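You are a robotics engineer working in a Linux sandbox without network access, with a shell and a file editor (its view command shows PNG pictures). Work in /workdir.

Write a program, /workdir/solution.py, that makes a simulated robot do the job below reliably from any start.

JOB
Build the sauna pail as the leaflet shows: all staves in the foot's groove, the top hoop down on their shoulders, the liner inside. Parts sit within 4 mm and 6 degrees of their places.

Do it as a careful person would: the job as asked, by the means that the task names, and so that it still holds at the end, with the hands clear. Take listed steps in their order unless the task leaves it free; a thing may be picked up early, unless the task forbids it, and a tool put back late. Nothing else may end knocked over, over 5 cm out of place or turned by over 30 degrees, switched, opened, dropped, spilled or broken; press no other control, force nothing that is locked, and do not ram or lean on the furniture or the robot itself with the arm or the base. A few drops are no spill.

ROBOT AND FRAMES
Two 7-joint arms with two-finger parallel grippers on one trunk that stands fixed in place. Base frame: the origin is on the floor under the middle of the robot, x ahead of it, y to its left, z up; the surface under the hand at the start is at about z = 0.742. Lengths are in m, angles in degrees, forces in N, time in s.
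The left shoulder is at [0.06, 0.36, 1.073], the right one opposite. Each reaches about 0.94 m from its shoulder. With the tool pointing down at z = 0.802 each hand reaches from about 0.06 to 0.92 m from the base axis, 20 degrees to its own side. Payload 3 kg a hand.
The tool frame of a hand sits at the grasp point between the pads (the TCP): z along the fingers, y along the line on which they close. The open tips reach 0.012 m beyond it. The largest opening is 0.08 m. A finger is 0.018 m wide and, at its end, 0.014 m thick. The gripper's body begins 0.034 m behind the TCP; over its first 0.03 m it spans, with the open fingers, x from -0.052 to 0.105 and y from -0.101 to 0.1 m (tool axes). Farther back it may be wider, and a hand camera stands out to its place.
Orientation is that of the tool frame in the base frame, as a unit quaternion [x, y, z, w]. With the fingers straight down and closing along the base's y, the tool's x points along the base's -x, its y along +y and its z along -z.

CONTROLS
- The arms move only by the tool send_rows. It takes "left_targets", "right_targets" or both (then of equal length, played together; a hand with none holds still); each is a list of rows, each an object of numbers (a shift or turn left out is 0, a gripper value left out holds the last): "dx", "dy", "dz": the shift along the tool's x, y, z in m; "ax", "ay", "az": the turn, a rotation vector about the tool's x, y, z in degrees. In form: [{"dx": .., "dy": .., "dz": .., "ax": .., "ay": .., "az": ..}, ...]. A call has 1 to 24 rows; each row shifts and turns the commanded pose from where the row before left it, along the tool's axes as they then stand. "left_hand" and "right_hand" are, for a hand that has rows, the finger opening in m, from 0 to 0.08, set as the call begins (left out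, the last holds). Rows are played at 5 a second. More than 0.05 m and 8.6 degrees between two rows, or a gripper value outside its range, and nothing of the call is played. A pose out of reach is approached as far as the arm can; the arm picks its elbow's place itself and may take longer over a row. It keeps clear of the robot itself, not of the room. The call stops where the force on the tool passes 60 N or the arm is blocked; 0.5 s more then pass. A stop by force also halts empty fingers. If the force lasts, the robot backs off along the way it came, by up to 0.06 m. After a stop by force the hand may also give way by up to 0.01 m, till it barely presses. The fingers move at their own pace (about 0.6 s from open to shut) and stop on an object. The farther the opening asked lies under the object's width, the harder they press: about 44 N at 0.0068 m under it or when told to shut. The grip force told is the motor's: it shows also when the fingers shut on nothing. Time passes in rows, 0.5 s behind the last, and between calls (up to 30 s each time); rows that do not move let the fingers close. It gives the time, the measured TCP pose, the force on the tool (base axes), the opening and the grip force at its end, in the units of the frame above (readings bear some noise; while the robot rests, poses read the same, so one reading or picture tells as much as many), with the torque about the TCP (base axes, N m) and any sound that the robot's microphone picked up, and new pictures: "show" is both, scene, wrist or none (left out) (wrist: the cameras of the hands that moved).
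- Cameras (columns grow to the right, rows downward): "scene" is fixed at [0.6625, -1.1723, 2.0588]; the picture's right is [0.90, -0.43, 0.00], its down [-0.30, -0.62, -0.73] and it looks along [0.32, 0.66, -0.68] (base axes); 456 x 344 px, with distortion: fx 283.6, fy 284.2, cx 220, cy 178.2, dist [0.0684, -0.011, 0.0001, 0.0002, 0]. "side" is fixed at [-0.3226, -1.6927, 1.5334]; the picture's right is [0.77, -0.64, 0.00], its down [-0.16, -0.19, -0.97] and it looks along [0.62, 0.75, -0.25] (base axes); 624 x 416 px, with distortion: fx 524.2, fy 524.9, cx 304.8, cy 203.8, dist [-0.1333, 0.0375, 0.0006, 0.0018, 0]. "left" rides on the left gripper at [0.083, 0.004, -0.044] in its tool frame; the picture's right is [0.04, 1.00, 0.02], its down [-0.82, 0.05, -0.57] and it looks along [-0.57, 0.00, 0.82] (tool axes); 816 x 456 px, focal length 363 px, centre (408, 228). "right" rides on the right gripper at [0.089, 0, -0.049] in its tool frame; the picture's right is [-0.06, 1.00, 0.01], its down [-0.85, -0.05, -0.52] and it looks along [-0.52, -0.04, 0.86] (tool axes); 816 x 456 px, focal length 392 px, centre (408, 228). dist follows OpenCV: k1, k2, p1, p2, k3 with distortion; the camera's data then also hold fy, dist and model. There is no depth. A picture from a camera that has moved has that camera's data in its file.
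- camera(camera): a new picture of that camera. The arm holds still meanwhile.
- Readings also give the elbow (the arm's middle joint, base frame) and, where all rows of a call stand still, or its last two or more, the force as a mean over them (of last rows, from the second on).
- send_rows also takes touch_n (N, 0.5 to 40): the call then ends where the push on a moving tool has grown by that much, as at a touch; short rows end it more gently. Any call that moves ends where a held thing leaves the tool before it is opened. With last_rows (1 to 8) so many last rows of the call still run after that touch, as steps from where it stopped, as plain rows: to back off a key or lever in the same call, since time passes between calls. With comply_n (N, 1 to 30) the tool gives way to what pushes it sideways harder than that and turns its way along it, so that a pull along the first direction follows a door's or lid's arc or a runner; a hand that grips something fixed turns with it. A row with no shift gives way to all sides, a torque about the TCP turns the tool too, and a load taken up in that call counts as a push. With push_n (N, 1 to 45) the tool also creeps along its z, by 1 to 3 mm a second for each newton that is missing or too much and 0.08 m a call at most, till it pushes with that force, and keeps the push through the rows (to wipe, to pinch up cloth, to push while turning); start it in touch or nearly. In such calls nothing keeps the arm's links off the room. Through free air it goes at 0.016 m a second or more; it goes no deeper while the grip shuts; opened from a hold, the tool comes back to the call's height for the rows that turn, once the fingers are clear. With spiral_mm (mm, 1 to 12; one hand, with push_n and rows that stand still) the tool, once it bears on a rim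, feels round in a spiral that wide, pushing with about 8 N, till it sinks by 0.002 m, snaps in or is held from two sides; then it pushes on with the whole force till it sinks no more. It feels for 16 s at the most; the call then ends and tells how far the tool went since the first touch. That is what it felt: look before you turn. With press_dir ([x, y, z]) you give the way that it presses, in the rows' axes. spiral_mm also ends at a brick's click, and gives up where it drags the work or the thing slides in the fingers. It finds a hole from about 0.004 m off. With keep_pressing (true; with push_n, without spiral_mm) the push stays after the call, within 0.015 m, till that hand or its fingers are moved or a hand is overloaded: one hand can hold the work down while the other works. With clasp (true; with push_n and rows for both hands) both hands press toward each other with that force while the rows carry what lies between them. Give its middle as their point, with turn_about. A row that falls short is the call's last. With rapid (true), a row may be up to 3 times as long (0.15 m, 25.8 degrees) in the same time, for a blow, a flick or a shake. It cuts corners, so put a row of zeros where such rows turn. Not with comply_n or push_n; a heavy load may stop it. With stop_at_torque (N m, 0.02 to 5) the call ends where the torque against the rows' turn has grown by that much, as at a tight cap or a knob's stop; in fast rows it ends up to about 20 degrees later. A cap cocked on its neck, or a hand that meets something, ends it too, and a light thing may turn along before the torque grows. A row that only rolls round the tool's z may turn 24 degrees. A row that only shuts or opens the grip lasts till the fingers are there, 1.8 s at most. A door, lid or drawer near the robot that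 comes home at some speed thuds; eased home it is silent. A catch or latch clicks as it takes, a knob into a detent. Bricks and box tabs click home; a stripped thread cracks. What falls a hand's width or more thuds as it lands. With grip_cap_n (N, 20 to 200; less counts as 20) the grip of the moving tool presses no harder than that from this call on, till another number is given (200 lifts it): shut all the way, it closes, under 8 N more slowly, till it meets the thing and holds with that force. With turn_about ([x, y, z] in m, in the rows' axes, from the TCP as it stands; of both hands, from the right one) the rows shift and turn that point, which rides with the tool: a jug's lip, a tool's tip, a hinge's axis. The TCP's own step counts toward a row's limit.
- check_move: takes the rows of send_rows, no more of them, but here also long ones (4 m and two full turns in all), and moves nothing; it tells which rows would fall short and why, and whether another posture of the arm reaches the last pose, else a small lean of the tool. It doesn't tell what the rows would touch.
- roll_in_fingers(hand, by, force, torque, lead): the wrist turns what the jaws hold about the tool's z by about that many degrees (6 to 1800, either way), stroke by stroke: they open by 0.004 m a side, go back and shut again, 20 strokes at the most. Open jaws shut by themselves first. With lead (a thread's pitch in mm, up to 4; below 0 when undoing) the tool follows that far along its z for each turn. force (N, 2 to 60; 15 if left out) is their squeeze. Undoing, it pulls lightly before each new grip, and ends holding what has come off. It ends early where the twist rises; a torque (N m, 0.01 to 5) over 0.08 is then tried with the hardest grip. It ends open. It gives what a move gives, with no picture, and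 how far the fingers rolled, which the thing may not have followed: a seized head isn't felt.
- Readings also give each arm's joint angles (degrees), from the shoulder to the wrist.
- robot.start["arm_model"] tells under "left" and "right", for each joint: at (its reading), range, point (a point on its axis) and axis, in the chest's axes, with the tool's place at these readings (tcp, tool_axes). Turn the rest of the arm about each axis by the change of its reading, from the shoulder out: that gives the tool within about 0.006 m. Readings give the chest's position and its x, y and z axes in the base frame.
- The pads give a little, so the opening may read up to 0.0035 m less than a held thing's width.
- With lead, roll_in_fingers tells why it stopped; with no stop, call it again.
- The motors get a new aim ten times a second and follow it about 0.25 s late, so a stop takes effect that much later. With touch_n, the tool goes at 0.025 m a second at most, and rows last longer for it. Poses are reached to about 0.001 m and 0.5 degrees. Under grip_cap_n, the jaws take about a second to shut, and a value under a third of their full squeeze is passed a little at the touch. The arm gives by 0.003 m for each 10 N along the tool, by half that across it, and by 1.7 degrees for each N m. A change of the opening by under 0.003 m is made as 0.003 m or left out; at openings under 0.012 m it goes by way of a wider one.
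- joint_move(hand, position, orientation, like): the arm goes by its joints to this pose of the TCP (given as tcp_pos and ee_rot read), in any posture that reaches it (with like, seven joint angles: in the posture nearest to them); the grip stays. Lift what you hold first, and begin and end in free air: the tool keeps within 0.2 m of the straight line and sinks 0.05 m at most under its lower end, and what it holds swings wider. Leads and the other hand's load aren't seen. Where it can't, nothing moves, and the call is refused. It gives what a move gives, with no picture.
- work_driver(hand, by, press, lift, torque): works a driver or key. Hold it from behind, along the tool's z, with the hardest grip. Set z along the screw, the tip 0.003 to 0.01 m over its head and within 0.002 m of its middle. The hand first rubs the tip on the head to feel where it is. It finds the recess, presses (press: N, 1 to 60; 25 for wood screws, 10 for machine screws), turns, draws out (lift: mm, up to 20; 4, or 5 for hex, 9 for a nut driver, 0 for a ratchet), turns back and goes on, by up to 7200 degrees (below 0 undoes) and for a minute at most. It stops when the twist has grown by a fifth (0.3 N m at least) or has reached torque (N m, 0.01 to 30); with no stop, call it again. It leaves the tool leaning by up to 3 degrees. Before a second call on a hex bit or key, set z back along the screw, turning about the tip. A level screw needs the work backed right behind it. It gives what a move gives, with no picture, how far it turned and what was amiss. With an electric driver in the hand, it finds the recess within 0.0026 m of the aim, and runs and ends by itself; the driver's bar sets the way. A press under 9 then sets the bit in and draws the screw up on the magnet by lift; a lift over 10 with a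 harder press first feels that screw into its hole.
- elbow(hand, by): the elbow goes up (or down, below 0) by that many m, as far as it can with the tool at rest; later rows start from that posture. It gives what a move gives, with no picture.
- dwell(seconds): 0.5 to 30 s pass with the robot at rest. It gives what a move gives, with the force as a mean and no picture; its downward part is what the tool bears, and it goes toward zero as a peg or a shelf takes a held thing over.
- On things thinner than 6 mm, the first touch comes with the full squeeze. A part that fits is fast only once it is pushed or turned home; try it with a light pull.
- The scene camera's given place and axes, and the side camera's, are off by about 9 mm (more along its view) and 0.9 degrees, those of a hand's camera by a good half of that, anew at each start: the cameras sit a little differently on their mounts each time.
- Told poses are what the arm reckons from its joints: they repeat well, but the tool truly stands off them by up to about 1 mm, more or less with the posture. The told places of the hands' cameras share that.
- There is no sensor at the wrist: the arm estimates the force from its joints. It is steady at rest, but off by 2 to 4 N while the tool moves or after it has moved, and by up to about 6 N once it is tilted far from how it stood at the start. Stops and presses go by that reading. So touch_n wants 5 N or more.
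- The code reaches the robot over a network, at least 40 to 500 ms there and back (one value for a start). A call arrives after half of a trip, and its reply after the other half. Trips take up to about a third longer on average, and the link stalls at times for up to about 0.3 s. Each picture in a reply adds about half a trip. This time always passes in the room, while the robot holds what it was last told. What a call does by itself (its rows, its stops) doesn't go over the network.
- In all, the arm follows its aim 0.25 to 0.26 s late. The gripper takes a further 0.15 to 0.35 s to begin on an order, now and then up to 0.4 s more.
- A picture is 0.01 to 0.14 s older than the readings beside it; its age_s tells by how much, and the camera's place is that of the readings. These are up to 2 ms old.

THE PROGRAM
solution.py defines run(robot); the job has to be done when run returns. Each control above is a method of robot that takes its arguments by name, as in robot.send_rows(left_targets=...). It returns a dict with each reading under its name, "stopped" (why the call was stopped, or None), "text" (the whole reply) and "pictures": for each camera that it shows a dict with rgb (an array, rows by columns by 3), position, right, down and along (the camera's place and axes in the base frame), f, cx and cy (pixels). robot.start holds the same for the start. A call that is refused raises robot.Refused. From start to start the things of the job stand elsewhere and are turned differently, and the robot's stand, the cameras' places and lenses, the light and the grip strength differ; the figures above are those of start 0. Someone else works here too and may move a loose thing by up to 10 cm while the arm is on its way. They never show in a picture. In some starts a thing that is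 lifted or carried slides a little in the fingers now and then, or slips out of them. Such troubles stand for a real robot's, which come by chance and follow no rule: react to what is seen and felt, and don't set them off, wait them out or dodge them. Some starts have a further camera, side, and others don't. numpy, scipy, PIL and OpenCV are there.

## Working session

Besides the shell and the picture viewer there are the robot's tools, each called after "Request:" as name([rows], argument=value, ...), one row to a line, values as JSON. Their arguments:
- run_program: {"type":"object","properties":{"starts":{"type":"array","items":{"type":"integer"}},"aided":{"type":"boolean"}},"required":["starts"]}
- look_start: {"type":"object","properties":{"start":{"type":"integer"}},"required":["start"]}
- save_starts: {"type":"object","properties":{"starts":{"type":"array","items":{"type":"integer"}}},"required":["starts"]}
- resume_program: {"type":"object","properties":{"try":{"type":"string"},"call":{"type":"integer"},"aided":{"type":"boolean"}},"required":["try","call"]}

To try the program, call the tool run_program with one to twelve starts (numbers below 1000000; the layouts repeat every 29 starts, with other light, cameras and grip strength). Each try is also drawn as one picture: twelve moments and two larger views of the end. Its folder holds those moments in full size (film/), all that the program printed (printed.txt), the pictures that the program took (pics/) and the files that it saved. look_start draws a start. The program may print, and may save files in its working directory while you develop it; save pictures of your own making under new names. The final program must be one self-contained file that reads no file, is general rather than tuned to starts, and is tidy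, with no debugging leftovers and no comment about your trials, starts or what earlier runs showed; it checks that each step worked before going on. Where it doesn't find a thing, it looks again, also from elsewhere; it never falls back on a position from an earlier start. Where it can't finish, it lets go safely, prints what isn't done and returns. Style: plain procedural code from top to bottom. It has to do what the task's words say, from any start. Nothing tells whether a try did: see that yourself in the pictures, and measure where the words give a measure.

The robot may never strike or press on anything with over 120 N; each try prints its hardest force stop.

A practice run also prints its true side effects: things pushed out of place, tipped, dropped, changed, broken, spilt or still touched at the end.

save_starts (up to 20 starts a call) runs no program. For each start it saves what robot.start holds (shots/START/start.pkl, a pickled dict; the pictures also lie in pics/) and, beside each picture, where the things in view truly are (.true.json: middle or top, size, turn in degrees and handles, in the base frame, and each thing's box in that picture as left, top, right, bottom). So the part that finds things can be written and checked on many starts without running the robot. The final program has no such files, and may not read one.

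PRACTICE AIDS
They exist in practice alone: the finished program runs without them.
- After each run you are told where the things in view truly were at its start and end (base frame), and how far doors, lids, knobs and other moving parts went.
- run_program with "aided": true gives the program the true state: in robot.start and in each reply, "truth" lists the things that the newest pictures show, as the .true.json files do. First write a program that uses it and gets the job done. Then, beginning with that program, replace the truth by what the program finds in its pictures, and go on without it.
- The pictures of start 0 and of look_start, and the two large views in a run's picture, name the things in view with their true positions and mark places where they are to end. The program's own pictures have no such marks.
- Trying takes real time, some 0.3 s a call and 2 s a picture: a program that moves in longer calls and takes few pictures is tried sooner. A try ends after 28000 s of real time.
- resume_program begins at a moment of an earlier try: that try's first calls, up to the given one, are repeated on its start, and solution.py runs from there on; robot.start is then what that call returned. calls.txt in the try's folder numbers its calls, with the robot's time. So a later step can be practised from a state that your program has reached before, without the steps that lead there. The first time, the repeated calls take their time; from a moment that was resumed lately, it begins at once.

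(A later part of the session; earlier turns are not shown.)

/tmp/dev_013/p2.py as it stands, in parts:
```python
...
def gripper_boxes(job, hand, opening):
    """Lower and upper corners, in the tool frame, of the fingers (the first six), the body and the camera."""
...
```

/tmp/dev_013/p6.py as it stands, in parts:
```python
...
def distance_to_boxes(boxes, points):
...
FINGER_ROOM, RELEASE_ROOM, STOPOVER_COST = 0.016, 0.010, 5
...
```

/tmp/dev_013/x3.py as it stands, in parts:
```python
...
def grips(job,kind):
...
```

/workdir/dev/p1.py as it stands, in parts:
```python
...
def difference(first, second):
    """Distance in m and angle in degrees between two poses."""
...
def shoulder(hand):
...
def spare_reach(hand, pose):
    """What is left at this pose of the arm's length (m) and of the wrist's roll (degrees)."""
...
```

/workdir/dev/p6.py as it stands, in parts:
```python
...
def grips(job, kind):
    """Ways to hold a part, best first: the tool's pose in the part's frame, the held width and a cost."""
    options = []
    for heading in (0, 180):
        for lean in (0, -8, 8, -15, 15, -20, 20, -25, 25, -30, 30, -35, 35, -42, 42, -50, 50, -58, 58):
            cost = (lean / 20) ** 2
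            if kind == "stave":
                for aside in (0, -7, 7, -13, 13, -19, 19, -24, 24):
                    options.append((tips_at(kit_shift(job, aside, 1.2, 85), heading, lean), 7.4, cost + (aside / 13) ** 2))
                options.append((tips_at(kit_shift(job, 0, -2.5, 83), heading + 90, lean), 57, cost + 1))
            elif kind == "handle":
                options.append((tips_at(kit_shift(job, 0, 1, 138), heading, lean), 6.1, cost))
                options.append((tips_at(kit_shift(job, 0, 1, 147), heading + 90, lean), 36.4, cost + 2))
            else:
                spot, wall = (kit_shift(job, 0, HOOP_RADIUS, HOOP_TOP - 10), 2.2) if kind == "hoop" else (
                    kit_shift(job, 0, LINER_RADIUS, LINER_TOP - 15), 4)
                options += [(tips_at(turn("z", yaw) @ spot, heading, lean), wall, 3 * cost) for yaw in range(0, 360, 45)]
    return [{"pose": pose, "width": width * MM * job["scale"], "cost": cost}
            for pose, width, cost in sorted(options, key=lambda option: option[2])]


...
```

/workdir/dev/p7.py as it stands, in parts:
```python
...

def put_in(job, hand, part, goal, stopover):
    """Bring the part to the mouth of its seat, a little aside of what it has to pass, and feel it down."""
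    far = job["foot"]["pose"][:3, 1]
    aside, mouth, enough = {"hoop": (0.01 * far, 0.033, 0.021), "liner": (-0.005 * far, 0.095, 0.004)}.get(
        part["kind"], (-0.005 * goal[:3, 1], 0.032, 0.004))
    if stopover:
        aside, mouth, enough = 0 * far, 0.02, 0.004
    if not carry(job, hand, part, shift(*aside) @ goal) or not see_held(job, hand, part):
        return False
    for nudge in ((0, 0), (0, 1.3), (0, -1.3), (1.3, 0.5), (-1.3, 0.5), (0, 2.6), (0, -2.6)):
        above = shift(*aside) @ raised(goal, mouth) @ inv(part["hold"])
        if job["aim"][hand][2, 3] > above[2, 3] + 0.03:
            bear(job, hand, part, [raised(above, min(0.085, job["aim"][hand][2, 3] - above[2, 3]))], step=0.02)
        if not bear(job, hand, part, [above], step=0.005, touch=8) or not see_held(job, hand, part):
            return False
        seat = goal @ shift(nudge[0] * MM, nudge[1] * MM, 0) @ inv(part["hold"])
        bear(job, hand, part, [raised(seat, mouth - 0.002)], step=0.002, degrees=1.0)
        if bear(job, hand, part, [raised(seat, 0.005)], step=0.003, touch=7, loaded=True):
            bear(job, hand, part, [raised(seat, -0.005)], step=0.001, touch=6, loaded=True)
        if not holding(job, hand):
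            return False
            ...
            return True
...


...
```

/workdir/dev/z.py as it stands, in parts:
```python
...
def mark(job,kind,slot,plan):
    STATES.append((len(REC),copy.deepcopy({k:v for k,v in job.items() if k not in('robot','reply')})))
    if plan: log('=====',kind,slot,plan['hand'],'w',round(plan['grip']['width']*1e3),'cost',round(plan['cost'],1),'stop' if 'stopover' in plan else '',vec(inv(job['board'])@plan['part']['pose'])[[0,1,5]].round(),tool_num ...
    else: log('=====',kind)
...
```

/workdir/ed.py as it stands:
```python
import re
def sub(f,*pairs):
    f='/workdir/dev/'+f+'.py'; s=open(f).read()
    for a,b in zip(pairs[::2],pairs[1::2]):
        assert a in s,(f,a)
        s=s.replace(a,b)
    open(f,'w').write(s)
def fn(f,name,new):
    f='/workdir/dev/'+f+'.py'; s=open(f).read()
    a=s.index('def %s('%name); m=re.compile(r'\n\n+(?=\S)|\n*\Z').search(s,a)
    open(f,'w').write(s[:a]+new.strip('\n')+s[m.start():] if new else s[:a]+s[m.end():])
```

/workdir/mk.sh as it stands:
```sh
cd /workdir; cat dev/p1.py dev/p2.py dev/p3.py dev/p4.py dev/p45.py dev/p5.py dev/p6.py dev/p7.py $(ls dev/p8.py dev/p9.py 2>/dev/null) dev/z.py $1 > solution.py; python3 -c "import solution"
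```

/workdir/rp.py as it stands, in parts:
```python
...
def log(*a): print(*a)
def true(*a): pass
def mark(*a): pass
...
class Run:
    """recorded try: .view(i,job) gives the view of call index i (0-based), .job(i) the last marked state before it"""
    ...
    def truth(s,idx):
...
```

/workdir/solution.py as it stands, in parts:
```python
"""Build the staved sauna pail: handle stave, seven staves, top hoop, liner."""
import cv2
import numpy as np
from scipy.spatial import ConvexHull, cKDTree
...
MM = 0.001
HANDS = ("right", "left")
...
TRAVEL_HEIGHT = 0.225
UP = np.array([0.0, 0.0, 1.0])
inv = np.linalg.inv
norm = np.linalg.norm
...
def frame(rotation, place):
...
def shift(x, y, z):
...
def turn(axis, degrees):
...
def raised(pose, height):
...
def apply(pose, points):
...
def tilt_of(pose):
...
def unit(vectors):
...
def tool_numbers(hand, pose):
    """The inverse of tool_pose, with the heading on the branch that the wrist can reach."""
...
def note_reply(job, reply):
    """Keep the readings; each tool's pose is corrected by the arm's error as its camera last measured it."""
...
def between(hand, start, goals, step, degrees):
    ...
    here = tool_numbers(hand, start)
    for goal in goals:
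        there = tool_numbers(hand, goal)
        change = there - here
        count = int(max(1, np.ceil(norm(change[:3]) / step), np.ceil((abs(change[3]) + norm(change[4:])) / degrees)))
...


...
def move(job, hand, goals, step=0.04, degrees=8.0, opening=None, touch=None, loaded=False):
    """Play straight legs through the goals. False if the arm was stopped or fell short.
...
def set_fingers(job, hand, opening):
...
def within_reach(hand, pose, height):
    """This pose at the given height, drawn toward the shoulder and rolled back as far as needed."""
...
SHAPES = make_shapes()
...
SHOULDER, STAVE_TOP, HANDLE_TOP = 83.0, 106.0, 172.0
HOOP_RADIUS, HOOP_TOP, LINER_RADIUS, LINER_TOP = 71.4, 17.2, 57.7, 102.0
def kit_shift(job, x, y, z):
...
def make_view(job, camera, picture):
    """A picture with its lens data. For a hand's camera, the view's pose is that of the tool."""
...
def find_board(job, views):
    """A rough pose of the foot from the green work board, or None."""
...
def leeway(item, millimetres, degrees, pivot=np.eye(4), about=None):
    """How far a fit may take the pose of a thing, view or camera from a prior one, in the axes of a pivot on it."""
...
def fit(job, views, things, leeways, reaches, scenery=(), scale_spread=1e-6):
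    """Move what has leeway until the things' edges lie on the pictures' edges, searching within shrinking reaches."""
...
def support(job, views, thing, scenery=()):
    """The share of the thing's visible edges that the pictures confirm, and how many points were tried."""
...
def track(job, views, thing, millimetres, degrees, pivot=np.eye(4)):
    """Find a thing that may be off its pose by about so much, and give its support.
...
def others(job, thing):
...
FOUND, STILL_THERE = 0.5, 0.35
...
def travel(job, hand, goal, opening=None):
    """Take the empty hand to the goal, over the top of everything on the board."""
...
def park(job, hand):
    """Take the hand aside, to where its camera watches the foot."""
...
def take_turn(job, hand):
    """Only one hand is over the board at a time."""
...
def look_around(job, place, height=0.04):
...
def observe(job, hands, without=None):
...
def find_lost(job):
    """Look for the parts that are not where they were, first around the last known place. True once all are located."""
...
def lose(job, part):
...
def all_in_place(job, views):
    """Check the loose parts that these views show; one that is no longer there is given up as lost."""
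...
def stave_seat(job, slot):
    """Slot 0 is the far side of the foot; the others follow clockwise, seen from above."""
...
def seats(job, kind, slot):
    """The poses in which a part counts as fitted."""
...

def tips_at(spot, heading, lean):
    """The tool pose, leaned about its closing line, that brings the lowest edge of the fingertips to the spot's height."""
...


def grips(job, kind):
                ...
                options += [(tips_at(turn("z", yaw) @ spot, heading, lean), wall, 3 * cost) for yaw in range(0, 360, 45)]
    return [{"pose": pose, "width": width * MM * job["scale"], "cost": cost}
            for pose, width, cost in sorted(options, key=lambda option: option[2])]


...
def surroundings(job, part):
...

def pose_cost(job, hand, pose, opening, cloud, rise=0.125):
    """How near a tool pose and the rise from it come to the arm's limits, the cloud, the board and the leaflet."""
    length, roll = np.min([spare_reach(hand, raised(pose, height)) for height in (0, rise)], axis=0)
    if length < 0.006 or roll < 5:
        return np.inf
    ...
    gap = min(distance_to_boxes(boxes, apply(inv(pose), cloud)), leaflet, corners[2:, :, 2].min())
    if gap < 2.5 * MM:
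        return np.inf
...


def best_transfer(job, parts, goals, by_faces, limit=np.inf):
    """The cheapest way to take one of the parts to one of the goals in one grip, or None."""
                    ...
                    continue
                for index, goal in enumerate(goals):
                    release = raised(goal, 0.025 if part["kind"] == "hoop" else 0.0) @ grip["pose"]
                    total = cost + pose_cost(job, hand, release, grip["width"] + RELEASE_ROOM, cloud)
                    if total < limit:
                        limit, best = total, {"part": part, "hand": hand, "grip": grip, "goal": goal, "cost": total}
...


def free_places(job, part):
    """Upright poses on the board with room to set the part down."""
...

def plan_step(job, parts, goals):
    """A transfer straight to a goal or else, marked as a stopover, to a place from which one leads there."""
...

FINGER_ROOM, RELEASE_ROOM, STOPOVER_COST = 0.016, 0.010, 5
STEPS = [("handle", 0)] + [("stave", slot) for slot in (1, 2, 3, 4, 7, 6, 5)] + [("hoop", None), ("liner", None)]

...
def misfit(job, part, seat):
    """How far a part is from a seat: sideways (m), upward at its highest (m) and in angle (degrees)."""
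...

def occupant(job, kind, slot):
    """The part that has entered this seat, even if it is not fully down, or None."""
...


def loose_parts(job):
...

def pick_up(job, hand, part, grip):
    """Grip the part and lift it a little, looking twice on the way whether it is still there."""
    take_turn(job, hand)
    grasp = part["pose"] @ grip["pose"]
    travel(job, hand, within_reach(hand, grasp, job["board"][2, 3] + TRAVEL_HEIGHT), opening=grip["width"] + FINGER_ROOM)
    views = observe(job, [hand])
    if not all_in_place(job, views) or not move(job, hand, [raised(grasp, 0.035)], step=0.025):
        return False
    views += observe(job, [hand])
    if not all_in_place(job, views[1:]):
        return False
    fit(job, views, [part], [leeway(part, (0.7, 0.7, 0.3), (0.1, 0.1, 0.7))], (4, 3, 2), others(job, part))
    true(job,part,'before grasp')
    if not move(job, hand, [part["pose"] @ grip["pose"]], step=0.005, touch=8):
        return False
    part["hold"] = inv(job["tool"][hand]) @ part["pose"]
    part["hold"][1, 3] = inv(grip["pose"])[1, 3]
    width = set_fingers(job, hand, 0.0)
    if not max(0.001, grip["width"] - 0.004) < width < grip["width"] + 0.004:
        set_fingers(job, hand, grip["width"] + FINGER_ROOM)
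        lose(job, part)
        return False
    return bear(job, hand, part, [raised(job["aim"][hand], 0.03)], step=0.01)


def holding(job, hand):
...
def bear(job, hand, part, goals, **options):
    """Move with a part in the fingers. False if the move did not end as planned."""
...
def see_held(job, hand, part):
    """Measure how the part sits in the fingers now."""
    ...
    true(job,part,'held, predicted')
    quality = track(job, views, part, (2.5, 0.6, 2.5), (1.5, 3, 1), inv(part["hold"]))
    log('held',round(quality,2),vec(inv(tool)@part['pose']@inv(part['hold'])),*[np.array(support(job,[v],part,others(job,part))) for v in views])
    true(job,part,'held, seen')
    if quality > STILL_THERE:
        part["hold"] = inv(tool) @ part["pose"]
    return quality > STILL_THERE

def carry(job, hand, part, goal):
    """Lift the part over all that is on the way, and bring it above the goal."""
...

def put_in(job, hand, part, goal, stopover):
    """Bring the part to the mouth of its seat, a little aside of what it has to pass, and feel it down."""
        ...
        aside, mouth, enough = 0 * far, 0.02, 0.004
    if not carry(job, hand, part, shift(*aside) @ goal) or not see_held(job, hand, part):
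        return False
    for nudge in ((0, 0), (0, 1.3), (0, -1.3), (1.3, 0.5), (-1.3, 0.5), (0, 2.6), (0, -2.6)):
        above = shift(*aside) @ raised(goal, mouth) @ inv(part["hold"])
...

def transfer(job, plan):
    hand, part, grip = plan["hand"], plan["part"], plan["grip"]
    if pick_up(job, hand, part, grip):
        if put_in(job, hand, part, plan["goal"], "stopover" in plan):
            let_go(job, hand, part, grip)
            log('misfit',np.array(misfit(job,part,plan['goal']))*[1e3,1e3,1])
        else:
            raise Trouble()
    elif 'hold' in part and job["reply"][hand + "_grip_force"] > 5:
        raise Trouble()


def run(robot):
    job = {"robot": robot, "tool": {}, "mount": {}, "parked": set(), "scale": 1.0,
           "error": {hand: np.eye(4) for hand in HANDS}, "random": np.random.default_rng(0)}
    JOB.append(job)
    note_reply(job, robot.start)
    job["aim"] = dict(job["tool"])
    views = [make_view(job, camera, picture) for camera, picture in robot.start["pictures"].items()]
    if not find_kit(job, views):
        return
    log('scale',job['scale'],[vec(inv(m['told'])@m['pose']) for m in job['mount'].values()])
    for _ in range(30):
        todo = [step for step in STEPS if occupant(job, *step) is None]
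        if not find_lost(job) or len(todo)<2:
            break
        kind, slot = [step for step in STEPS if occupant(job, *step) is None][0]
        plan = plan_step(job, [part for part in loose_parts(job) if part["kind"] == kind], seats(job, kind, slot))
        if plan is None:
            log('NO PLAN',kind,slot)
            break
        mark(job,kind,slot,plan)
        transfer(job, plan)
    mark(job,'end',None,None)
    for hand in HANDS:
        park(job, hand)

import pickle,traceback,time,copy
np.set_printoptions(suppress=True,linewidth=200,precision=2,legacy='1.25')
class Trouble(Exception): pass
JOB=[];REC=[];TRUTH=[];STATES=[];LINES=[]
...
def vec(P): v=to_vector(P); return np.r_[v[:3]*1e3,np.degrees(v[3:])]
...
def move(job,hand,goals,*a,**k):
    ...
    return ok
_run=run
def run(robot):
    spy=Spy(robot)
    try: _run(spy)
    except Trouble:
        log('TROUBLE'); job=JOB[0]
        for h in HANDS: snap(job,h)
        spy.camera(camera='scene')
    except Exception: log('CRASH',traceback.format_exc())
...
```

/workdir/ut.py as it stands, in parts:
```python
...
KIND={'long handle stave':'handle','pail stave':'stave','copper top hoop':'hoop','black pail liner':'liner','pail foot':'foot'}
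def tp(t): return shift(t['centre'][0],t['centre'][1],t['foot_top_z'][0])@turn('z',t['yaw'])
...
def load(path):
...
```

```bash
cd /workdir && python3 - <<'E'
from ed import *
sub('p6','''def tips_at(''','''def leaning_seats(job, slot):
    """For a seat just out of reach: the stave in the groove's mouth, leaning inward along its neighbour's edge."""
    mouth, away = stave_seat(job, slot) @ kit_shift(job, 0, 0, 15), np.sign(slot - 4.5) * 0.414 * (slot > 0)
    return [mouth @ turn("x", -tilt) @ turn("y", away * tilt) for tilt in (2, 3, 4, 5, 6)]


def tips_at(''',
'''    return [{"pose": pose, "width": width * MM * job["scale"], "cost": cost}
            for pose, width, cost in sorted(options, key=lambda option: option[2])]''',
'''    options = [{"pose": pose, "width": width * MM * job["scale"], "name": (kind, index),
                "cost": cost + 1.5 * job["failed grips"].count((kind, index))} for index, (pose, width, cost) in enumerate(options)]
    return sorted(options, key=lambda option: option["cost"])''',
'''def pose_cost(job, hand, pose, opening, cloud, rise=0.125):''','''def pose_cost(job, hand, pose, opening, cloud, margin=2.5 * MM):''',
'for height in (0, rise)]','for height in (0, 0.125)]','if length < 0.006 or roll < 5:','if length < 2.4 * margin or roll < 2000 * margin:',
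'if gap < 2.5 * MM:','if gap < margin:',
'''                for index, goal in enumerate(goals):
                    release = raised(goal, 0.025 if part["kind"] == "hoop" else 0.0) @ grip["pose"]
                    total = cost + pose_cost(job, hand, release, grip["width"] + RELEASE_ROOM, cloud)
''','''                for goal in goals:
                    total = cost + pose_cost(job, hand, release_pose(job, part, goal) @ grip["pose"], grip["width"] + RELEASE_ROOM, cloud)
''',
'''def best_transfer(''','''def release_pose(job, part, goal):
    """The hoop is let go on the staves' tips, since no finger fits inside it farther down."""
    return raised(goal, 0.025) if part["kind"] == "hoop" and goal[2, 3] > job["board"][2, 3] + 0.05 else goal


def best_transfer(''',
'def plan_step(job, parts, goals):','def plan_route(job, parts, goals):',
'''
FINGER_ROOM, RELEASE''','''

def plan_step(job, parts, kind, slot):
    """The next transfer toward this seat; at need, one that sets a part aside that is in the way. None if there is none."""
    choices = [seats(job, kind, slot)] + ([[seat] for seat in leaning_seats(job, slot)] if slot in (0, 1, 6, 7) else [])
    for goals in choices:
        plan = plan_route(job, parts, goals)
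        if plan:
            return plan
        for blocker in loose_parts(job):
            place = parts[0]["pose"][:3, 3]
            if blocker["kind"] != kind and norm(blocker["pose"][:3, 3] - place) < 0.2:
                cleared = {**job, "things": [thing for thing in job["things"] if thing is not blocker]}
                places = [pose for pose in free_places(job, blocker) if norm(pose[:3, 3] - place) > 0.18]
                plan = plan_route(cleared, parts, goals) and best_transfer(job, [blocker], places, False)
                if plan:
                    return {**plan, "stopover": True}
    return None


def press_spots(job, kind):
    """Where the shut fingertips may bear on a part, in its frame. On the hoop they pass outside the staves' tips."""
    if kind in ("stave", "handle"):
        return [kit_shift(job, 0, 2, STAVE_TOP if kind == "stave" else HANDLE_TOP) @ turn("z", yaw) for yaw in range(0, 180, 30)]
    spot = kit_shift(job, 0, 68.8, HOOP_TOP) @ shift(0, 0.014, 0) if kind == "hoop" else kit_shift(job, 0, LINER_RADIUS, LINER_TOP)
    return [turn("z", yaw) @ spot for yaw in range(0, 360, 45)]


def plan_press(job, part, seat):
    """A hand and its pose on the seated part, at a spot where the part now stands high, and that spot's offset; or None."""
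    best, limit, cloud = None, np.inf, surroundings(job, part)
    for spot in press_spots(job, part["kind"]):
        offset = (part["pose"] @ spot - seat @ spot)[:3, 3]
        for hand, heading, lean in product(HANDS, (0, 180), (0, -8, 8, -15, 15, -22, 22, -30, 30, -38, 38)):
            pose, cost = tips_at(seat @ spot, heading, lean), (lean / 30) ** 2 - offset[2] / MM
            if cost < limit:
                cost += 0.5 * pose_cost(job, hand, raised(pose, 0.008), 0.0, cloud)
            if cost < limit:
                best, limit = (hand, pose, offset), cost
    return best

FINGER_ROOM, RELEASE''')
sub('p1','import cv2\n','from itertools import product\n\nimport cv2\n')

fn('p7','occupant','''
def nearest_seat(job, part, slot):
    return max(seats(job, part["kind"], slot), key=lambda seat: seat[:3, 0] @ part["pose"][:3, 0])


def occupant(job, kind, slot):
    """The part that has entered this seat, even if it is not fully down, or None."""
    for part in job["things"]:
        if part["kind"] == kind:
            aside, high, angle = misfit(job, part, nearest_seat(job, part, slot))
            if aside < 0.008 and angle < 12 and -0.005 < high < {"hoop": 0.03, "liner": 0.05}.get(kind, 0.024):
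                return part
    return None
''')
fn('p7','pick_up','''
def pick_up(job, hand, part, grip):
    """Grip the part and draw it out of its place, looking twice on the way whether it is still there."""
    take_turn(job, hand)
    grasp = part["pose"] @ grip["pose"]
    travel(job, hand, within_reach(hand, grasp, job["board"][2, 3] + TRAVEL_HEIGHT), opening=grip["width"] + FINGER_ROOM)
    views = observe(job, [hand])
    if not all_in_place(job, views) or not move(job, hand, [raised(grasp, 0.035)], step=0.025):
        return False
    views += observe(job, [hand])
    if not all_in_place(job, views[1:]):
        return False
    fit(job, views, [part], [leeway(part, (0.7, 0.7, 0.3), (0.1, 0.1, 0.7))], (4, 3, 2), others(job, part))
    true(job,part,'before grasp')
    if move(job, hand, [part["pose"] @ grip["pose"]], step=0.005, touch=8):
        part["hold"] = inv(job["tool"][hand]) @ part["pose"]
        part["hold"][1, 3] = inv(grip["pose"])[1, 3]
        if abs(set_fingers(job, hand, 0.0) - grip["width"]) < 0.004 and holding(job, hand):
            job["held"] = part
            return bear(job, hand, part, [raised(job["aim"][hand], 0.03)], step=0.01)
    lose(job, part)
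    return False
''')
sub('p7','''    quality = track(job, views, part, (2.5, 0.6, 2.5), (1.5, 3, 1), inv(part["hold"]))
''','''    quality = track(job, views, part, (2.5, 0.6, 2.5), (1.5, 3, 1), inv(part["hold"]))
    for _ in range(4):
        if quality < 0.6:
            quality = track(job, views, part, (6, 0.6, 6), (1.5, 9, 1), inv(part["hold"]))
''','''    if not carry(job, hand, part, shift(*aside) @ goal) or not see_held(job, hand, part):
        return False
''','''    if not (carry(job, hand, part, shift(*aside) @ goal) and see_held(job, hand, part) and np.isfinite(release_cost(job, hand, part, goal))):
        return False
''','''def put_in(''','''def release_cost(job, hand, part, goal):
    """The cost of letting the part go at the goal, held as it now is."""
    opening = job["reply"][hand + "_gripper_width"] + RELEASE_ROOM
    return pose_cost(job, hand, release_pose(job, part, goal) @ inv(part["hold"]), opening, surroundings(job, part), 0.3 * MM)


def put_in(''')
fn('p7','let_go','''
def draw_back(job, hand):
    height = job["board"][2, 3] + TRAVEL_HEIGHT
    if job["aim"][hand][2, 3] < height - 0.03:
        move(job, hand, [raised(job["aim"][hand], 0.03)], step=0.01)
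        move(job, hand, [within_reach(hand, job["aim"][hand], height)])


def see_at_rest(job, part):
    """See where a part has come to rest that the hand has just left."""
    views, middle = observe(job, HANDS, part), shift(*SHAPES[part["kind"]]["middle"])
    quality = track(job, views, part, (1.5, 1.5, 4), (2, 2, 1), middle)
    for _ in range(4):
        if quality < 0.6:
            quality = track(job, views, part, (3, 3, 8), (4, 4, 3), middle)
    log('rest',round(quality,2),*[np.array(support(job,[v],part,others(job,part))) for v in views]); true(job,part,'rest')
    if quality < STILL_THERE:
        lose(job, part)


def put_down(job, hand, part, origin):
    """Bring a part that could not be fitted to a free place or back to its own; failing that, lower it till it touches."""
    place = min(free_places(job, part) + [origin], key=lambda pose: release_cost(job, hand, part, pose))
    log('PUT DOWN',vec(inv(job['board'])@place))
    if not put_in(job, hand, part, place, True) and holding(job, hand):
        lowest = within_reach(hand, job["aim"][hand], job["board"][2, 3] + 0.015)
        bear(job, hand, part, [lowest], step=0.004, touch=7, loaded=True)
''')
fn('p7','transfer','''
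def transfer(job, plan):
    """Carry out a plan. Whatever happens, the hand ends empty and high, and the part seen or noted as lost."""
    hand, part, grip, origin = plan["hand"], plan["part"], plan["grip"], plan["part"]["pose"]
    job["held"], part["presses"] = None, 0
    if not (pick_up(job, hand, part, grip) and put_in(job, hand, part, plan["goal"], "stopover" in plan)):
        log('FAILED',holding(job,hand))
        job["failed grips"].append(grip["name"])
        if job["held"] and holding(job, hand):
            put_down(job, hand, part, origin)
    if job["reply"][hand + "_grip_force"] > 5:
        set_fingers(job, hand, max(grip["width"], job["reply"][hand + "_gripper_width"]) + RELEASE_ROOM)
    draw_back(job, hand)
    if job["held"]:
        see_at_rest(job, part)


def press_down(job, part, seat):
    """Press once with shut fingers where the part stands high, harder with each try."""
    part["presses"] = part.get("presses", 0) + 1
    plan = plan_press(job, part, seat)
    if plan is None:
        return
    hand, seated, offset = plan
    force = min(42, 12 + 3 * part["presses"])
    if part["kind"] == "hoop" and offset[2] > 0.009:
        # Until the hoop is flush with the staves' tips, the fingers can stand squarely on it.
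        seated, offset = shift(*0.006 * unit((seat - seated)[:2, 3]), 0.006) @ seated, offset - 0.006 * UP
    start = shift(*offset) @ raised(seated, 0.004)
    take_turn(job, hand)
    travel(job, hand, within_reach(hand, start, job["board"][2, 3] + TRAVEL_HEIGHT), opening=0.0)
    move(job, hand, [raised(start, 0.02)], step=0.025)
    observe(job, [hand])
    if move(job, hand, [start], step=0.004, touch=10):
        move(job, hand, [seated, raised(seated, -0.001 - 0.0003 * force)], step=0.001, touch=min(force, 40), loaded=True)
    log('press',hand,force,offset*1e3,vec(inv(job['board'])@seated)[:3],tool_numbers(hand,seated)[3:],'end',(job['tool'][hand]-seated)[:3,3]*1e3,job['reply'][hand+'_wrist_force'])
    draw_back(job, hand)
    see_at_rest(job, part)


# ---------------------------------------------------------------- the job

def is_fitted(job, kind, slot):
    part = occupant(job, kind, slot)
    if part is None:
        return False
    aside, high, angle = misfit(job, part, nearest_seat(job, part, slot))
    return aside < 0.0035 and angle < 5 and high < min(0.0035, 0.0018 + 0.0001 * part.get("presses", 0) if kind == "hoop" else 0.003)


def open_steps(job):
    return [step for step in STEPS if not is_fitted(job, *step)]


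def inspect(job):
    """Measure all fitted parts again, from three sides."""
    views = look_around(job, raised(job["foot"]["pose"], 0.07)[:3, 3])
    for step in STEPS:
        part = occupant(job, *step)
        if part:
            quality = track(job, views, part, (0.7, 0.7, 2), (1, 1, 0.5), shift(*SHAPES[part["kind"]]["middle"]))
            log('inspect',step,np.array(support(job,views,part,others(job,part))),np.array(misfit(job,part,nearest_seat(job,part,step[1])))*[1e3,1e3,1]); true(job,part,'inspect')


def work_on(job, kind, slot):
    """Do the next thing toward filling this seat. False if there is no way to."""
    part = occupant(job, kind, slot)
    if part and part.get("presses", 0) < (12 if kind == "hoop" else 3):
        mark(job,'press',None,None)
        press_down(job, part, nearest_seat(job, part, slot))
        log('misfit',np.array(misfit(job,part,nearest_seat(job, part, slot)))*[1e3,1e3,1])
        return True
    parts = [part] if part else [loose for loose in loose_parts(job) if loose["kind"] == kind]
    plan = plan_step(job, parts, kind, slot)
    mark(job,kind,slot,plan)
    if plan:
        transfer(job, plan)
        log('misfit',np.array(misfit(job,plan['part'],plan['goal']))*[1e3,1e3,1])
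    return plan is not None


def build(job):
    """Follow the leaflet, inspecting the pail before the hoop goes on and at the end."""
    inspected = set()
    for _ in range(70):
        if not find_lost(job):
            return
        steps = open_steps(job)
        if len(steps) in {0, 2} - inspected:
            mark(job,'inspect',None,None)
            inspected.add(len(steps))
            inspect(job)
        elif not steps or not work_on(job, *steps[0]):
            return
''')
fn('p7','run','''
def run(robot):
    job = {"robot": robot, "tool": {}, "mount": {}, "parked": set(), "scale": 1.0, "failed grips": [],
           "error": {hand: np.eye(4) for hand in HANDS}, "fingers": {hand: np.eye(4) for hand in HANDS},
           "random": np.random.default_rng(0)}
    JOB.append(job)
    note_reply(job, robot.start)
    job["aim"] = dict(job["tool"])
    views = [make_view(job, camera, picture) for camera, picture in robot.start["pictures"].items()]
    if not find_kit(job, views):
        return
    log('scale',job['scale'],[vec(inv(m['told'])@m['pose']) for m in job['mount'].values()])
    build(job)
    mark(job,'end',None,None)
    log('OPEN',open_steps(job))
    for hand in HANDS:
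        park(job, hand)
''')
sub('z','''_run=run
''','''_run=run
RESUME=None
_find_kit=find_kit
def find_kit(job,views):
    if not RESUME: return _find_kit(job,views)
    import base64,zlib
    job.update(pickle.loads(zlib.decompress(base64.b85decode(RESUME)))); note_reply(job,job['robot'].start); return True
''')
E
cat > rs.py <<'E'
# python3 rs.py RUN CALL [extra.py]: builds solution.py that resumes with the marked state at that call
from rp import *
import base64,zlib
R=Run(sys.argv[1]); n=int(sys.argv[2]); j=[j for m,j in R.states if m==n][-1]
open('/tmp/resume.py','w').write('RESUME=%r\n'%base64.b85encode(zlib.compress(pickle.dumps(j)))+(open(sys.argv[3]).read() if sys.argv[3:] else ''))
os.system('sh mk.sh /tmp/resume.py')
E
cat > t9.py <<'E'
from rp import *
from tr import truth
def layout(s):
    d=pickle.load(open(f'shots/{s}/start.pkl','rb')); job=dict(tool={},mount={},error={h:np.eye(4) for h in HANDS},fingers={h:np.eye(4) for h in HANDS},random=np.random.default_rng(0)); job['failed grips']=[]; note_reply(job,d)
    V=[make_view(job,c,p) for c,p in d['pictures'].items()]
    T=truth(s); job['scale']=[t['size'][2]/.172 for t in T if 'long' in t['name']][0]
    job['things']=[dict(kind=KIND[t['name']],pose=tp(t)) for t in T if t['name'] in KIND]
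    F=[t for t in job['things'] if t['kind']=='foot']
    if not F:
        P=find_board(job,V); P[2,3]=job['things'][0]['pose'][2,3]
        if s==2: P=shift(.805,-.139,P[2,3])@turn('z',-105)
        F=[dict(kind='foot',pose=P)]; job['things']+=F
    job['foot']=F[0]; job['board']=F[0]['pose']; job['rails']=dict(kind='rails',pose=job['board'])
    return job
def sim(job):
    o=[]
    for kind,slot in STEPS:
        for _ in range(4):
            parts=[t for t in loose_parts(job) if t['kind']==kind]
            if not parts: o.append('-'); break
            p=plan_step(job,parts,kind,slot)
            if not p: o.append(f'{kind[:2]}{slot}:NONE'); break
            p['part']['pose']=p['goal']; g=p['grip']
            o.append(f"{p['part']['kind'][:2] if p['part']['kind']!='stave' else slot}{p['hand'][0].upper()}{'e' if g['width']>.03 else ''}{round(tilt_of(g['pose']@turn('y',180)))}({p['cost']:.1f})"+('>'+str(vec(inv(job['board'])@p['goal'])[[0,1,5]].round().astype(int)) if 'stopover' in p else '')+(f'T{tilt_of(p["goal"]):.0f}' if tilt_of(p['goal'])>1 else ''))
            if 'stopover' not in p:
                p['part']['pose']=nearest_seat(job,p['part'],slot)
                if kind=='hoop':
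                    S=p['part']['pose']; F=job['foot']['pose']; q=''
                    for a in range(8):
                        Z=raised(F@turn('z',-45*a),.087); pp=plan_press(job,p['part'].update(pose=Z@turn('x',1.5)@inv(Z)@S) or p['part'],S)
                        v=apply(inv(F),pp[1][:3,3]); q+=str(int(round(np.degrees(np.arctan2(v[0],v[1]))/45))%8)
                    p['part']['pose']=S; o.append('P'+q)
                break
    return ' '.join(o)
if __name__=='__main__':
  for s in map(int,sys.argv[1:]):
    job=layout(s); t0=time.time()
    print(s,len(job['things']),job['board'][:2,3],sim(job),round(time.time()-t0),flush=True)
E
(timeout 550 python3 t9.py 0 2 4 6 8 10 12 14 18 > /tmp/a1 & timeout 550 python3 t9.py 16 1 3 5 7 9 11 13 15 17 > /tmp/a2; wait); cat /tmp/a1 /tmp/a2 | sed -E 's/ [0-9][RL][0-9]+\((0|1|2)\.[0-9]\)//g'; head -3 runs/013_start3/calls.txt; sed -n '280,286p' runs/013_start3/calls.txt | cut -c1-150
```

```text
0 11 [ 0.8  -0.27] haRe15(2.6) 5Re25(8.9)>[   0 -125    0] hoR8(1.7) P11234566 liR0(1.8) 6
2 11 [ 0.81 -0.14] haRe25(3.6) 7Le8(16.1)>[   0 -129  -45] 7L42(9.6)T6 6R30(3.6) st5:NONE hoL25(6.0) P11235556 liR0(0.0) 380
4 11 [ 0.73 -0.16] haR0(1.6) 5Re20(7.1)>[   0 -119    0] hoL8(1.3) P11234567 liR0(1.9) 8
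6 11 [ 0.74 -0.02] haL30(4.2) 7R25(5.3) hoR0(0.0) P11234567 liR0(1.8) 8
8 11 [ 0.73 -0.2 ] haR0(0.0) 5R20(3.1) hoR0(0.0) P71234567 liR0(1.9) 5
10 11 [ 0.71 -0.36] haR0(0.0) 7R8(3.8) hoR8(1.0) P71234567 liR0(1.8) 5
12 11 [ 0.81 -0.21] haRe20(3.0) 7R25(3.0) 6Re15(6.7)>[222 -19 -45] 5R35(7.1) hoR0(0.0) P11234566 liR8(2.5) 10
14 11 [ 0.7  -0.21] haR0(0.0) hoR0(0.0) P71234567 liR0(1.8) 4
18 11 [ 0.73 -0.2 ] haR8(0.2) 7R35(3.4) hoL15(2.9) P71234567 liR0(1.8) 5
16 11 [0.78 0.02] haL42(5.7) liR20(4.4)>[253 -86   0] 5Re20(7.5)>[   0 -126    0] hoL0(0.0) P72234567 liR0(1.8) 13
1 11 [0.77 0.02] haR8(10.6)>[  61 -128 -135] haLe30(4.2) 5Re20(7.2)>[   0 -128    0] hoL0(0.0) P72234567 liR0(1.7) 8
3 11 [ 0.71 -0.26] haR15(0.6) hoR0(0.0) P71234567 liR0(1.8) 5
5 11 [ 0.75 -0.11] haR20(1.7) 1R8(3.6) 5Le20(7.0)>[   0 -122 -135] hoL0(0.3) P11234566 liR0(1.9) 7
7 11 [0.74 0.07] haL15(0.9) 6Re8(6.3)>[   0 -119    0] 5Re15(6.6)>[-210 -105 -135] hoL0(0.0) P72234567 liR0(1.9) 15
9 11 [0.78 0.06] haR0(8.6)>[  62 -129  -45] haL30(3.6) 1R30(3.9) 6Re8(6.4)>[   0 -129    0] 5Re25(7.9)>[   0 -129  180] hoL0(0.0) P72234567 liR0(2.1) 13
11 11 [ 0.77 -0.05] haRe25(3.6) 7L8(6.2) 5L25(8.2)>[   0 -129    0] hoL0(0.0) P11234566 liR0(1.7) 13
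13 11 [ 0.76 -0.14] haR15(1.6) 5Re25(8.3)>[ 212 -106  -90] hoL8(1.9) P11234566 liR0(1.9) 7
15 11 [ 0.73 -0.28] haR8(0.2) 7R35(5.0) 5R15(4.2) hoR25(5.9) P71234567 liR0(1.7) 5
17 11 [ 0.79 -0.09] haRe25(3.6) 7R35(6.3) 6Re20(7.4)>[ 224 -112  -45] 5Le20(7.5)>[   0 -127    0] hoL8(1.8) P12234566 liR0(1.8) 16
1 3.2 s send_rows
2 6.5 s send_rows
3 7.9 s dwell
280 500.1 s dwell
281 500.5 s camera
282 501.1 s camera
283 505.3 s send_rows
284 507.1 s send_rows
```

```bash
cd /workdir && python3 - <<'E'
from ed import *
sub('p6','''    options = [{"pose": pose, "width": width * MM * job["scale"], "name": (kind, index),
                "cost": cost + 1.5 * job["failed grips"].count((kind, index))} for index, (pose, width, cost) in enumerate(options)]
    return sorted(options, key=lambda option: option["cost"])''',
'''    own = job["scale"] * SHAPES[kind]["cloud"]
    return [{"hand": hand, "pose": pose, "width": width * MM * job["scale"], "name": (kind, hand, index),
             "cost": cost + 1.5 * job["failed grips"].count((kind, hand, index))}
            for hand in HANDS for index, (pose, width, cost) in enumerate(options)
            if distance_to_boxes(gripper_boxes(job, hand, 0.0)[6:], apply(inv(pose), own)) > 5 * MM]''',
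'''Ways to hold a part, best first: the tool's pose''','''Ways to hold a part: the hand, the tool's pose''')
fn('p6','best_transfer','''
def grip_costs(job, options, part, poses, room, wanted=True):
    """The cost of each wanted grip (columns) with the part in each of the poses (rows)."""
    cloud, costs = surroundings(job, part), np.full((len(poses), len(options)), np.inf)
    for row, column in np.argwhere(np.broadcast_to(wanted, costs.shape)):
        grip = options[column]
        costs[row, column] = pose_cost(job, grip["hand"], poses[row] @ grip["pose"], grip["width"] + room, cloud)
    return costs
''')
fn('p6','plan_route','''
def plan_route(job, parts, goals, places):
    """The cheapest transfer of one of the parts to a goal, or to a place for a change of grip on the way there; or None."""
    options = grips(job, parts[0]["kind"])
    own = np.array([grip["cost"] for grip in options])
    fitting = grip_costs(job, options, parts[0], [release_pose(job, parts[0], goal) for goal in goals], RELEASE_ROOM,
                         [[grip["width"] < 0.045 or on_board(job, goal) for grip in options] for goal in goals])
    if not np.isfinite(fitting).any():
        return None
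    taking = np.vstack([grip_costs(job, options, part, [part["pose"]], FINGER_ROOM) for part in parts])
    first, second = own + taking.min(0), own + fitting.min(0)
    index = np.argmin(first + second - own)
    cost, goal = (first + second - own)[index], goals[fitting[:, index].argmin()]
    for place in places:
        wanted = np.minimum(first + second.min(), second + first.min()) + STOPOVER_COST < cost
        if wanted.any():
            resting = grip_costs(job, options, parts[0], [place], FINGER_ROOM, wanted)[0]
            total = (first + resting).min() + (second + resting).min() + STOPOVER_COST
            if total < cost:
                cost, goal, index = total, place, np.argmin(first + resting)
    return {"part": parts[taking[:, index].argmin()], "grip": options[index], "goal": goal, "cost": cost} if cost < np.inf else None
''')
fn('p6','plan_step','''
def plan_step(job, parts, kind, slot):
    """The next transfer toward this seat; at need, one that sets aside a part that is in the way. None if there is none."""
    for goals in [seats(job, kind, slot)] + ([[seat] for seat in leaning_seats(job, slot)] if slot in (0, 1, 6, 7) else []):
        plan = plan_route(job, parts, goals, free_places(job, parts[0]))
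        if plan:
            return plan
        for blocker, part in product(loose_parts(job), parts):
            cleared = {**job, "things": [thing for thing in job["things"] if thing is not blocker]}
            if blocker["kind"] != kind and difference(blocker["pose"], part["pose"])[0] < 0.2:
                places = [pose for pose in free_places(job, blocker) if difference(pose, part["pose"])[0] > 0.18]
                plan = places and plan_route(cleared, [part], goals, free_places(job, part)) and plan_route(job, [blocker], places, [])
                if plan:
                    return plan
    return None
''')
fn('p6','release_pose','''
def on_board(job, pose):
    return pose[2, 3] < job["board"][2, 3] + 0.002


def release_pose(job, part, goal):
    """The hoop is let go on the staves' tips, since no finger fits inside it farther down."""
    return raised(goal, 0.025) if part["kind"] == "hoop" and not on_board(job, goal) else goal
''')
sub('p7','def put_in(job, hand, part, goal, stopover):','def put_in(job, hand, part, goal):','    if stopover:','    if on_board(job, goal):',
 'put_in(job, hand, part, place, True)','put_in(job, hand, part, place)',', "stopover" in plan)',')','plan["hand"], plan["part"]','plan["grip"]["hand"], plan["part"]')
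sub('z',"plan['hand']","plan['grip']['hand']","'stopover' in plan","on_board(job,plan['goal'])")
E
sed -i "s/p\['hand'\]/g['hand']/; s/'stopover' in p /on_board(job,p['goal']) /; s/'stopover' not in p/not on_board(job,p['goal'])/" t9.py
(timeout 550 python3 t9.py 2 12 > /tmp/a1 & timeout 550 python3 t9.py 16 1 0 > /tmp/a2; wait); cat /tmp/a1 /tmp/a2; python3 - <<'E'
from t9 import *
job=layout(2)
for t in job['things']: print(t['kind'],vec(inv(job['board'])@t['pose'])[[0,1,5]].round(),[round(norm((t['pose'][:3,3]-shoulder(h))[:2]),3) for h in HANDS])
for s in range(8): print(s,[round(norm((stave_seat(job,s)[:3,3]-shoulder(h))[:2]),3) for h in HANDS])
E
```

```text
2 11 [ 0.81 -0.14] haRe25(3.6) 1R15(1.9) 2R8(0.9) 3R0(1.0) 4R0(0.0) 7Le8(16.1)>[   0 -129  -45] 7L42(9.6)T6 6R30(3.6) st5:NONE hoL25(6.0) P11235556 liR0(0.0) 20
12 11 [ 0.81 -0.21] haRe20(3.0) 1R15(2.7) 2R0(0.0) 3R0(0.0) 4R0(0.1) 7R25(3.0) 6Re15(6.7)>[   0 -121    0] 6R8(0.2) 5R35(7.1) hoR0(0.0) P11234566 liR8(2.5) 20
16 11 [0.78 0.02] haL42(5.7) 1R20(2.5) 2R8(0.2) 3R0(0.0) 4L0(0.0) 7L25(1.9) 6R20(1.7) liR20(4.4)>[253 -86   0] 5Re20(7.5)>[   0 -126    0] 5L0(0.0) hoL0(0.0) P72234567 liR0(1.8) 24
1 11 [0.77 0.02] haR8(10.6)>[   0 -128 -135] haLe30(4.2) 1R15(2.1) 2R8(0.2) 3R0(0.0) 4L0(0.0) 7L15(1.7) 6L0(0.0) 5Re20(7.2)>[   0 -128    0] 5L0(0.0) hoL0(0.0) P72234567 liR0(1.7) 23
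0 11 [ 0.8  -0.27] haRe15(2.6) 1R15(2.4) 2R0(0.0) 3R0(0.0) 4R8(0.4) 7R25(2.2) 6R8(2.9) 5Re25(8.9)>[   0 -125    0] 5R0(0.0) hoR8(1.7) P11234566 liR0(1.8) 18
handle [-143. -119. -180.] [0.773, 0.744]
stave [143.  80.  -0.] [0.787, 1.024]
stave [146. -14.  -1.] [0.699, 0.942]
stave [ 132.  -52. -180.] [0.67, 0.901]
stave [ 145. -116. -180.] [0.605, 0.851]
stave [-149.   -7.   -6.] [0.859, 0.853]
stave [-143.  -54.   -0.] [0.82, 0.808]
stave [-138.   57.    8.] [0.902, 0.918]
hoop [-373.  -19.  -18.] [1.01, 0.834]
liner [ 290. -109.   17.] [0.566, 0.94]
foot [ 0.  0. -0.] [0.777, 0.897]
0 [0.836, 0.962]
1 [0.796, 0.959]
2 [0.743, 0.921]
3 [0.71, 0.869]
4 [0.719, 0.832]
5 [0.764, 0.836]
6 [0.815, 0.877]
7 [0.844, 0.929]
```

```bash
cd /workdir && python3 - <<'E'
from t9 import *
job=layout(2)
P=job['things'][7]; print(P['pose'][:3,3])
for h in HANDS:
  for hd in (90,270):
    for yaw in (-12,0,12):
      print(h,hd,yaw,[(l,round(spare_reach(h,P['pose']@tips_at(kit_shift(job,0,-2.5,83),hd+yaw,l))[0]*1e3),round(spare_reach(h,P['pose']@tips_at(kit_shift(job,0,-2.5,83),hd+yaw,l))[1])) for l in (-66,-58,-50,-42,-35,35,42,50,58,66) if spare_reach(h,P['pose']@tips_at(kit_shift(job,0,-2.5,83),hd+yaw,l))[0]>-.03])
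E
```

```text
[ 0.9  -0.02  0.74]
right 90 -12 [(-66, -3, 14), (-58, -3, 29), (-50, -6, 41), (-42, -13, 50), (-35, -21, 57)]
right 90 0 [(-66, 0, 3), (-58, 1, 20), (-50, 2, 41), (-42, -1, 63), (-35, -9, 72)]
right 90 12 [(-66, -9, -13), (-58, -7, 15), (-50, 4, 51), (-42, 5, 76), (-35, -2, 89)]
right 270 -12 [(35, -21, 91), (42, -13, 98), (50, -6, 107), (58, -3, 119), (66, -3, 134)]
right 270 0 [(35, -9, 76), (42, -1, 85), (50, 2, 107), (58, 1, 128), (66, 0, 145)]
right 270 12 [(35, -2, 59), (42, 5, 72), (50, 4, 97), (58, -7, 133), (66, -9, 161)]
left 90 -12 [(-58, -4, 159), (-50, -1, 138), (-42, -5, 131), (-35, -14, 129)]
left 90 0 [(-66, -9, 108), (-58, -5, 136), (-50, -3, 160), (-42, -9, 155), (-35, -18, 149)]
left 90 12 [(-66, -6, 111), (-58, -7, 128), (-50, -10, 142), (-42, -16, 154), (-35, -25, 162)]
left 270 -12 [(35, -14, 19), (42, -5, 17), (50, -1, 10), (58, -4, -11)]
left 270 0 [(35, -18, -1), (42, -9, -7), (50, -3, -12), (58, -5, 12), (66, -9, 40)]
left 270 12 [(35, -25, -14), (42, -16, -6), (50, -10, 6), (58, -7, 20), (66, -6, 37)]
```

```bash
cd /workdir && python3 - <<'E'
import pickle,numpy as np
d=pickle.load(open('shots/2/start.pkl','rb'))
m=d['arm_model']['right']
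print(m if not isinstance(m,dict) else {k:v for k,v in m.items()})
E
```

```text
{'at': [4.56, -15.86, 4.74, 134.28, 1.47, 61.52, 8.41], 'range': [[-164.0, 164.0], [-99.0, 99.0], [-164.0, 164.0], [6.0, 174.0], [-164.0, 164.0], [-33.0, 179.0], [-209.0, 119.0]], 'point': [[0.06, -0.36, 0.0], [0.06, -0.36, 0.0], [-0.0261, -0.3669, 0.304], [0.0522, -0.3538, 0.3264], [0.4247, -0.2965, 0.2159], [0.4247, -0.2965, 0.2159], [0.5118, -0.2836, 0.109]], 'axis': [[0.0, 0.0, 1.0], [-0.0795, 0.9968, 0.0], [-0.2725, -0.0217, 0.9619], [-0.1585, 0.9871, -0.0226], [0.8696, 0.1288, -0.4766], [-0.1465, 0.9892, 0.0], [0.0003, 0.0, -1.0]], 'slides': [False, False, False, False, False, False, False], 'tcp': [0.5118, -0.2836, 0.009], 'tool_axes': [[-1.0, -0.0002, -0.0003], [-0.0002, 1.0, 0.0], [0.0003, 0.0, -1.0]]}
```

```bash
cd /workdir && python3 - <<'E'
from ed import *
sub('p6','''                options.append((tips_at(kit_shift(job, 0, -2.5, 83), heading + 90, lean), 57, cost + 1))
''','''                for skew, short in product((0, -8, 8), (3, 8)):
                    spot = kit_shift(job, 0, -2.5, 83) @ turn("z", heading + 90 + skew) @ shift(short * MM * np.sin(np.radians(lean)), 0, 0)
                    options.append((tips_at(spot, 0, lean), 57, cost + abs(skew) / 4 + short / 3))
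''','''def plan_step(job, parts, kind, slot):''','''def by_urgency(job, parts):
    """Groups of parts to try in turn. A stave that could hardly be taken once the pail stands leads, then those around it."""
    if parts[0]["kind"] == "stave":
        built = {**job, "things": [job["foot"]] + [{"kind": kind, "pose": stave_seat(job, slot)} for kind, slot in STEPS[:8]]}
        options = grips(job, "stave")
        for part in parts:
            if (grip_costs(built, options, part, [part["pose"]], FINGER_ROOM) + [grip["cost"] for grip in options]).min() > 8:
                return [[other] for other in sorted(parts, key=lambda other: difference(other["pose"], part["pose"])[0])]
    return [parts]


def plan_step(job, parts, kind, slot):''','''        plan = plan_route(job, parts, goals, free_places(job, parts[0]))
        if plan:
            return plan
''','''        for group in by_urgency(job, parts):
            plan = plan_route(job, group, goals, free_places(job, group[0]))
            if plan:
                return plan
''')
E
(timeout 550 python3 t9.py 2 12 > /tmp/a1 & timeout 550 python3 t9.py 16 17 9 7 > /tmp/a2; wait); cat /tmp/a1 /tmp/a2
```

```text
2 11 [ 0.81 -0.14] haRe25(3.6) 1Le25(9.2)>[   0 -129  -90] 1Re42(17.7)>[ -62 -129  -45] 1R15(1.6) 2R0(0.0) 3R0(0.0) 4R15(0.7) 7Re0(15.6)>[   0 -129  180] 7L42(9.6)T6 6R15(0.6) 5R8(3.5) hoL25(6.0) P11234566 liR0(1.7) 86
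12 11 [ 0.81 -0.21] haRe20(3.0) 1R15(2.7) 2R0(0.0) 3R0(0.0) 4R0(0.1) 7R25(3.0) 6Re15(6.7)>[   0 -121    0] 6R8(0.2) 5R35(7.1) hoR0(0.0) P11234566 liR8(2.5) 46
16 11 [0.78 0.02] haL42(5.7) 1R20(2.5) 2R8(0.2) 3R0(0.0) 4L0(0.0) 7L25(1.9) 6R20(1.7) liR20(4.4)>[253 -86   0] 5Re20(7.5)>[   0 -126    0] 5L0(0.0) hoL0(0.0) P72234567 liR0(1.8) 44
17 11 [ 0.79 -0.09] haRe25(3.6) 1R25(1.9) 2R0(0.1) 3R0(0.0) 4R0(0.3) 7R35(6.3) 6Re20(7.3)>[   0 -127    0] 6R8(0.2) 5Le20(7.4)>[   0 -127    0] 5R0(0.0) hoL8(1.8) P12234566 liR0(1.8) 45
9 11 [0.78 0.06] haR0(8.6)>[   0 -129    0] haL30(3.6) 1R30(3.9) 2R15(0.6) 3L0(0.0) 4L0(1.0) 7L15(1.6) 6Re8(6.4)>[   0 -129    0] 6L0(0.0) 5Re25(7.8)>[   0 -129  180] 5L0(0.0) hoL0(0.0) P72234567 liR0(2.1) 48
7 11 [0.74 0.07] haL15(0.9) 1R15(2.9) 2R8(0.2) 3L0(0.0) 4L0(0.0) 7L25(1.6) 6Re8(6.3)>[   0 -119    0] 6L0(0.1) 5Re15(6.6)>[   0 -119    0] 5L0(0.1) hoL0(0.0) P72234567 liR0(1.9) 67
```

```bash
cd /workdir && sh mk.sh
cat > lg.sh <<'E'
for d in "$@"; do echo "#### $d"; grep -v -E 'cand|views|TRUE|check|held 0\.[6-9]|stop .* touch|depth \(0, 0\) -?[01]\.|rest 0\.[6-9]|foot|pads|scale|== press' runs/$d/log.txt | sed -E 's/  +/ /g; s/\[ /[/g; s/(===== .* cost [0-9.]+ [a-z]* ?\[[^]]*\]).*/\1/' | awk '/misfit/{sub(/^\[[0-9]+\] misfit/," ->"); printf "%s",$0; next} {printf "\n%s",substr($0,1,190)} END{print ""}'; done
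E
```

```text
(no output)
```

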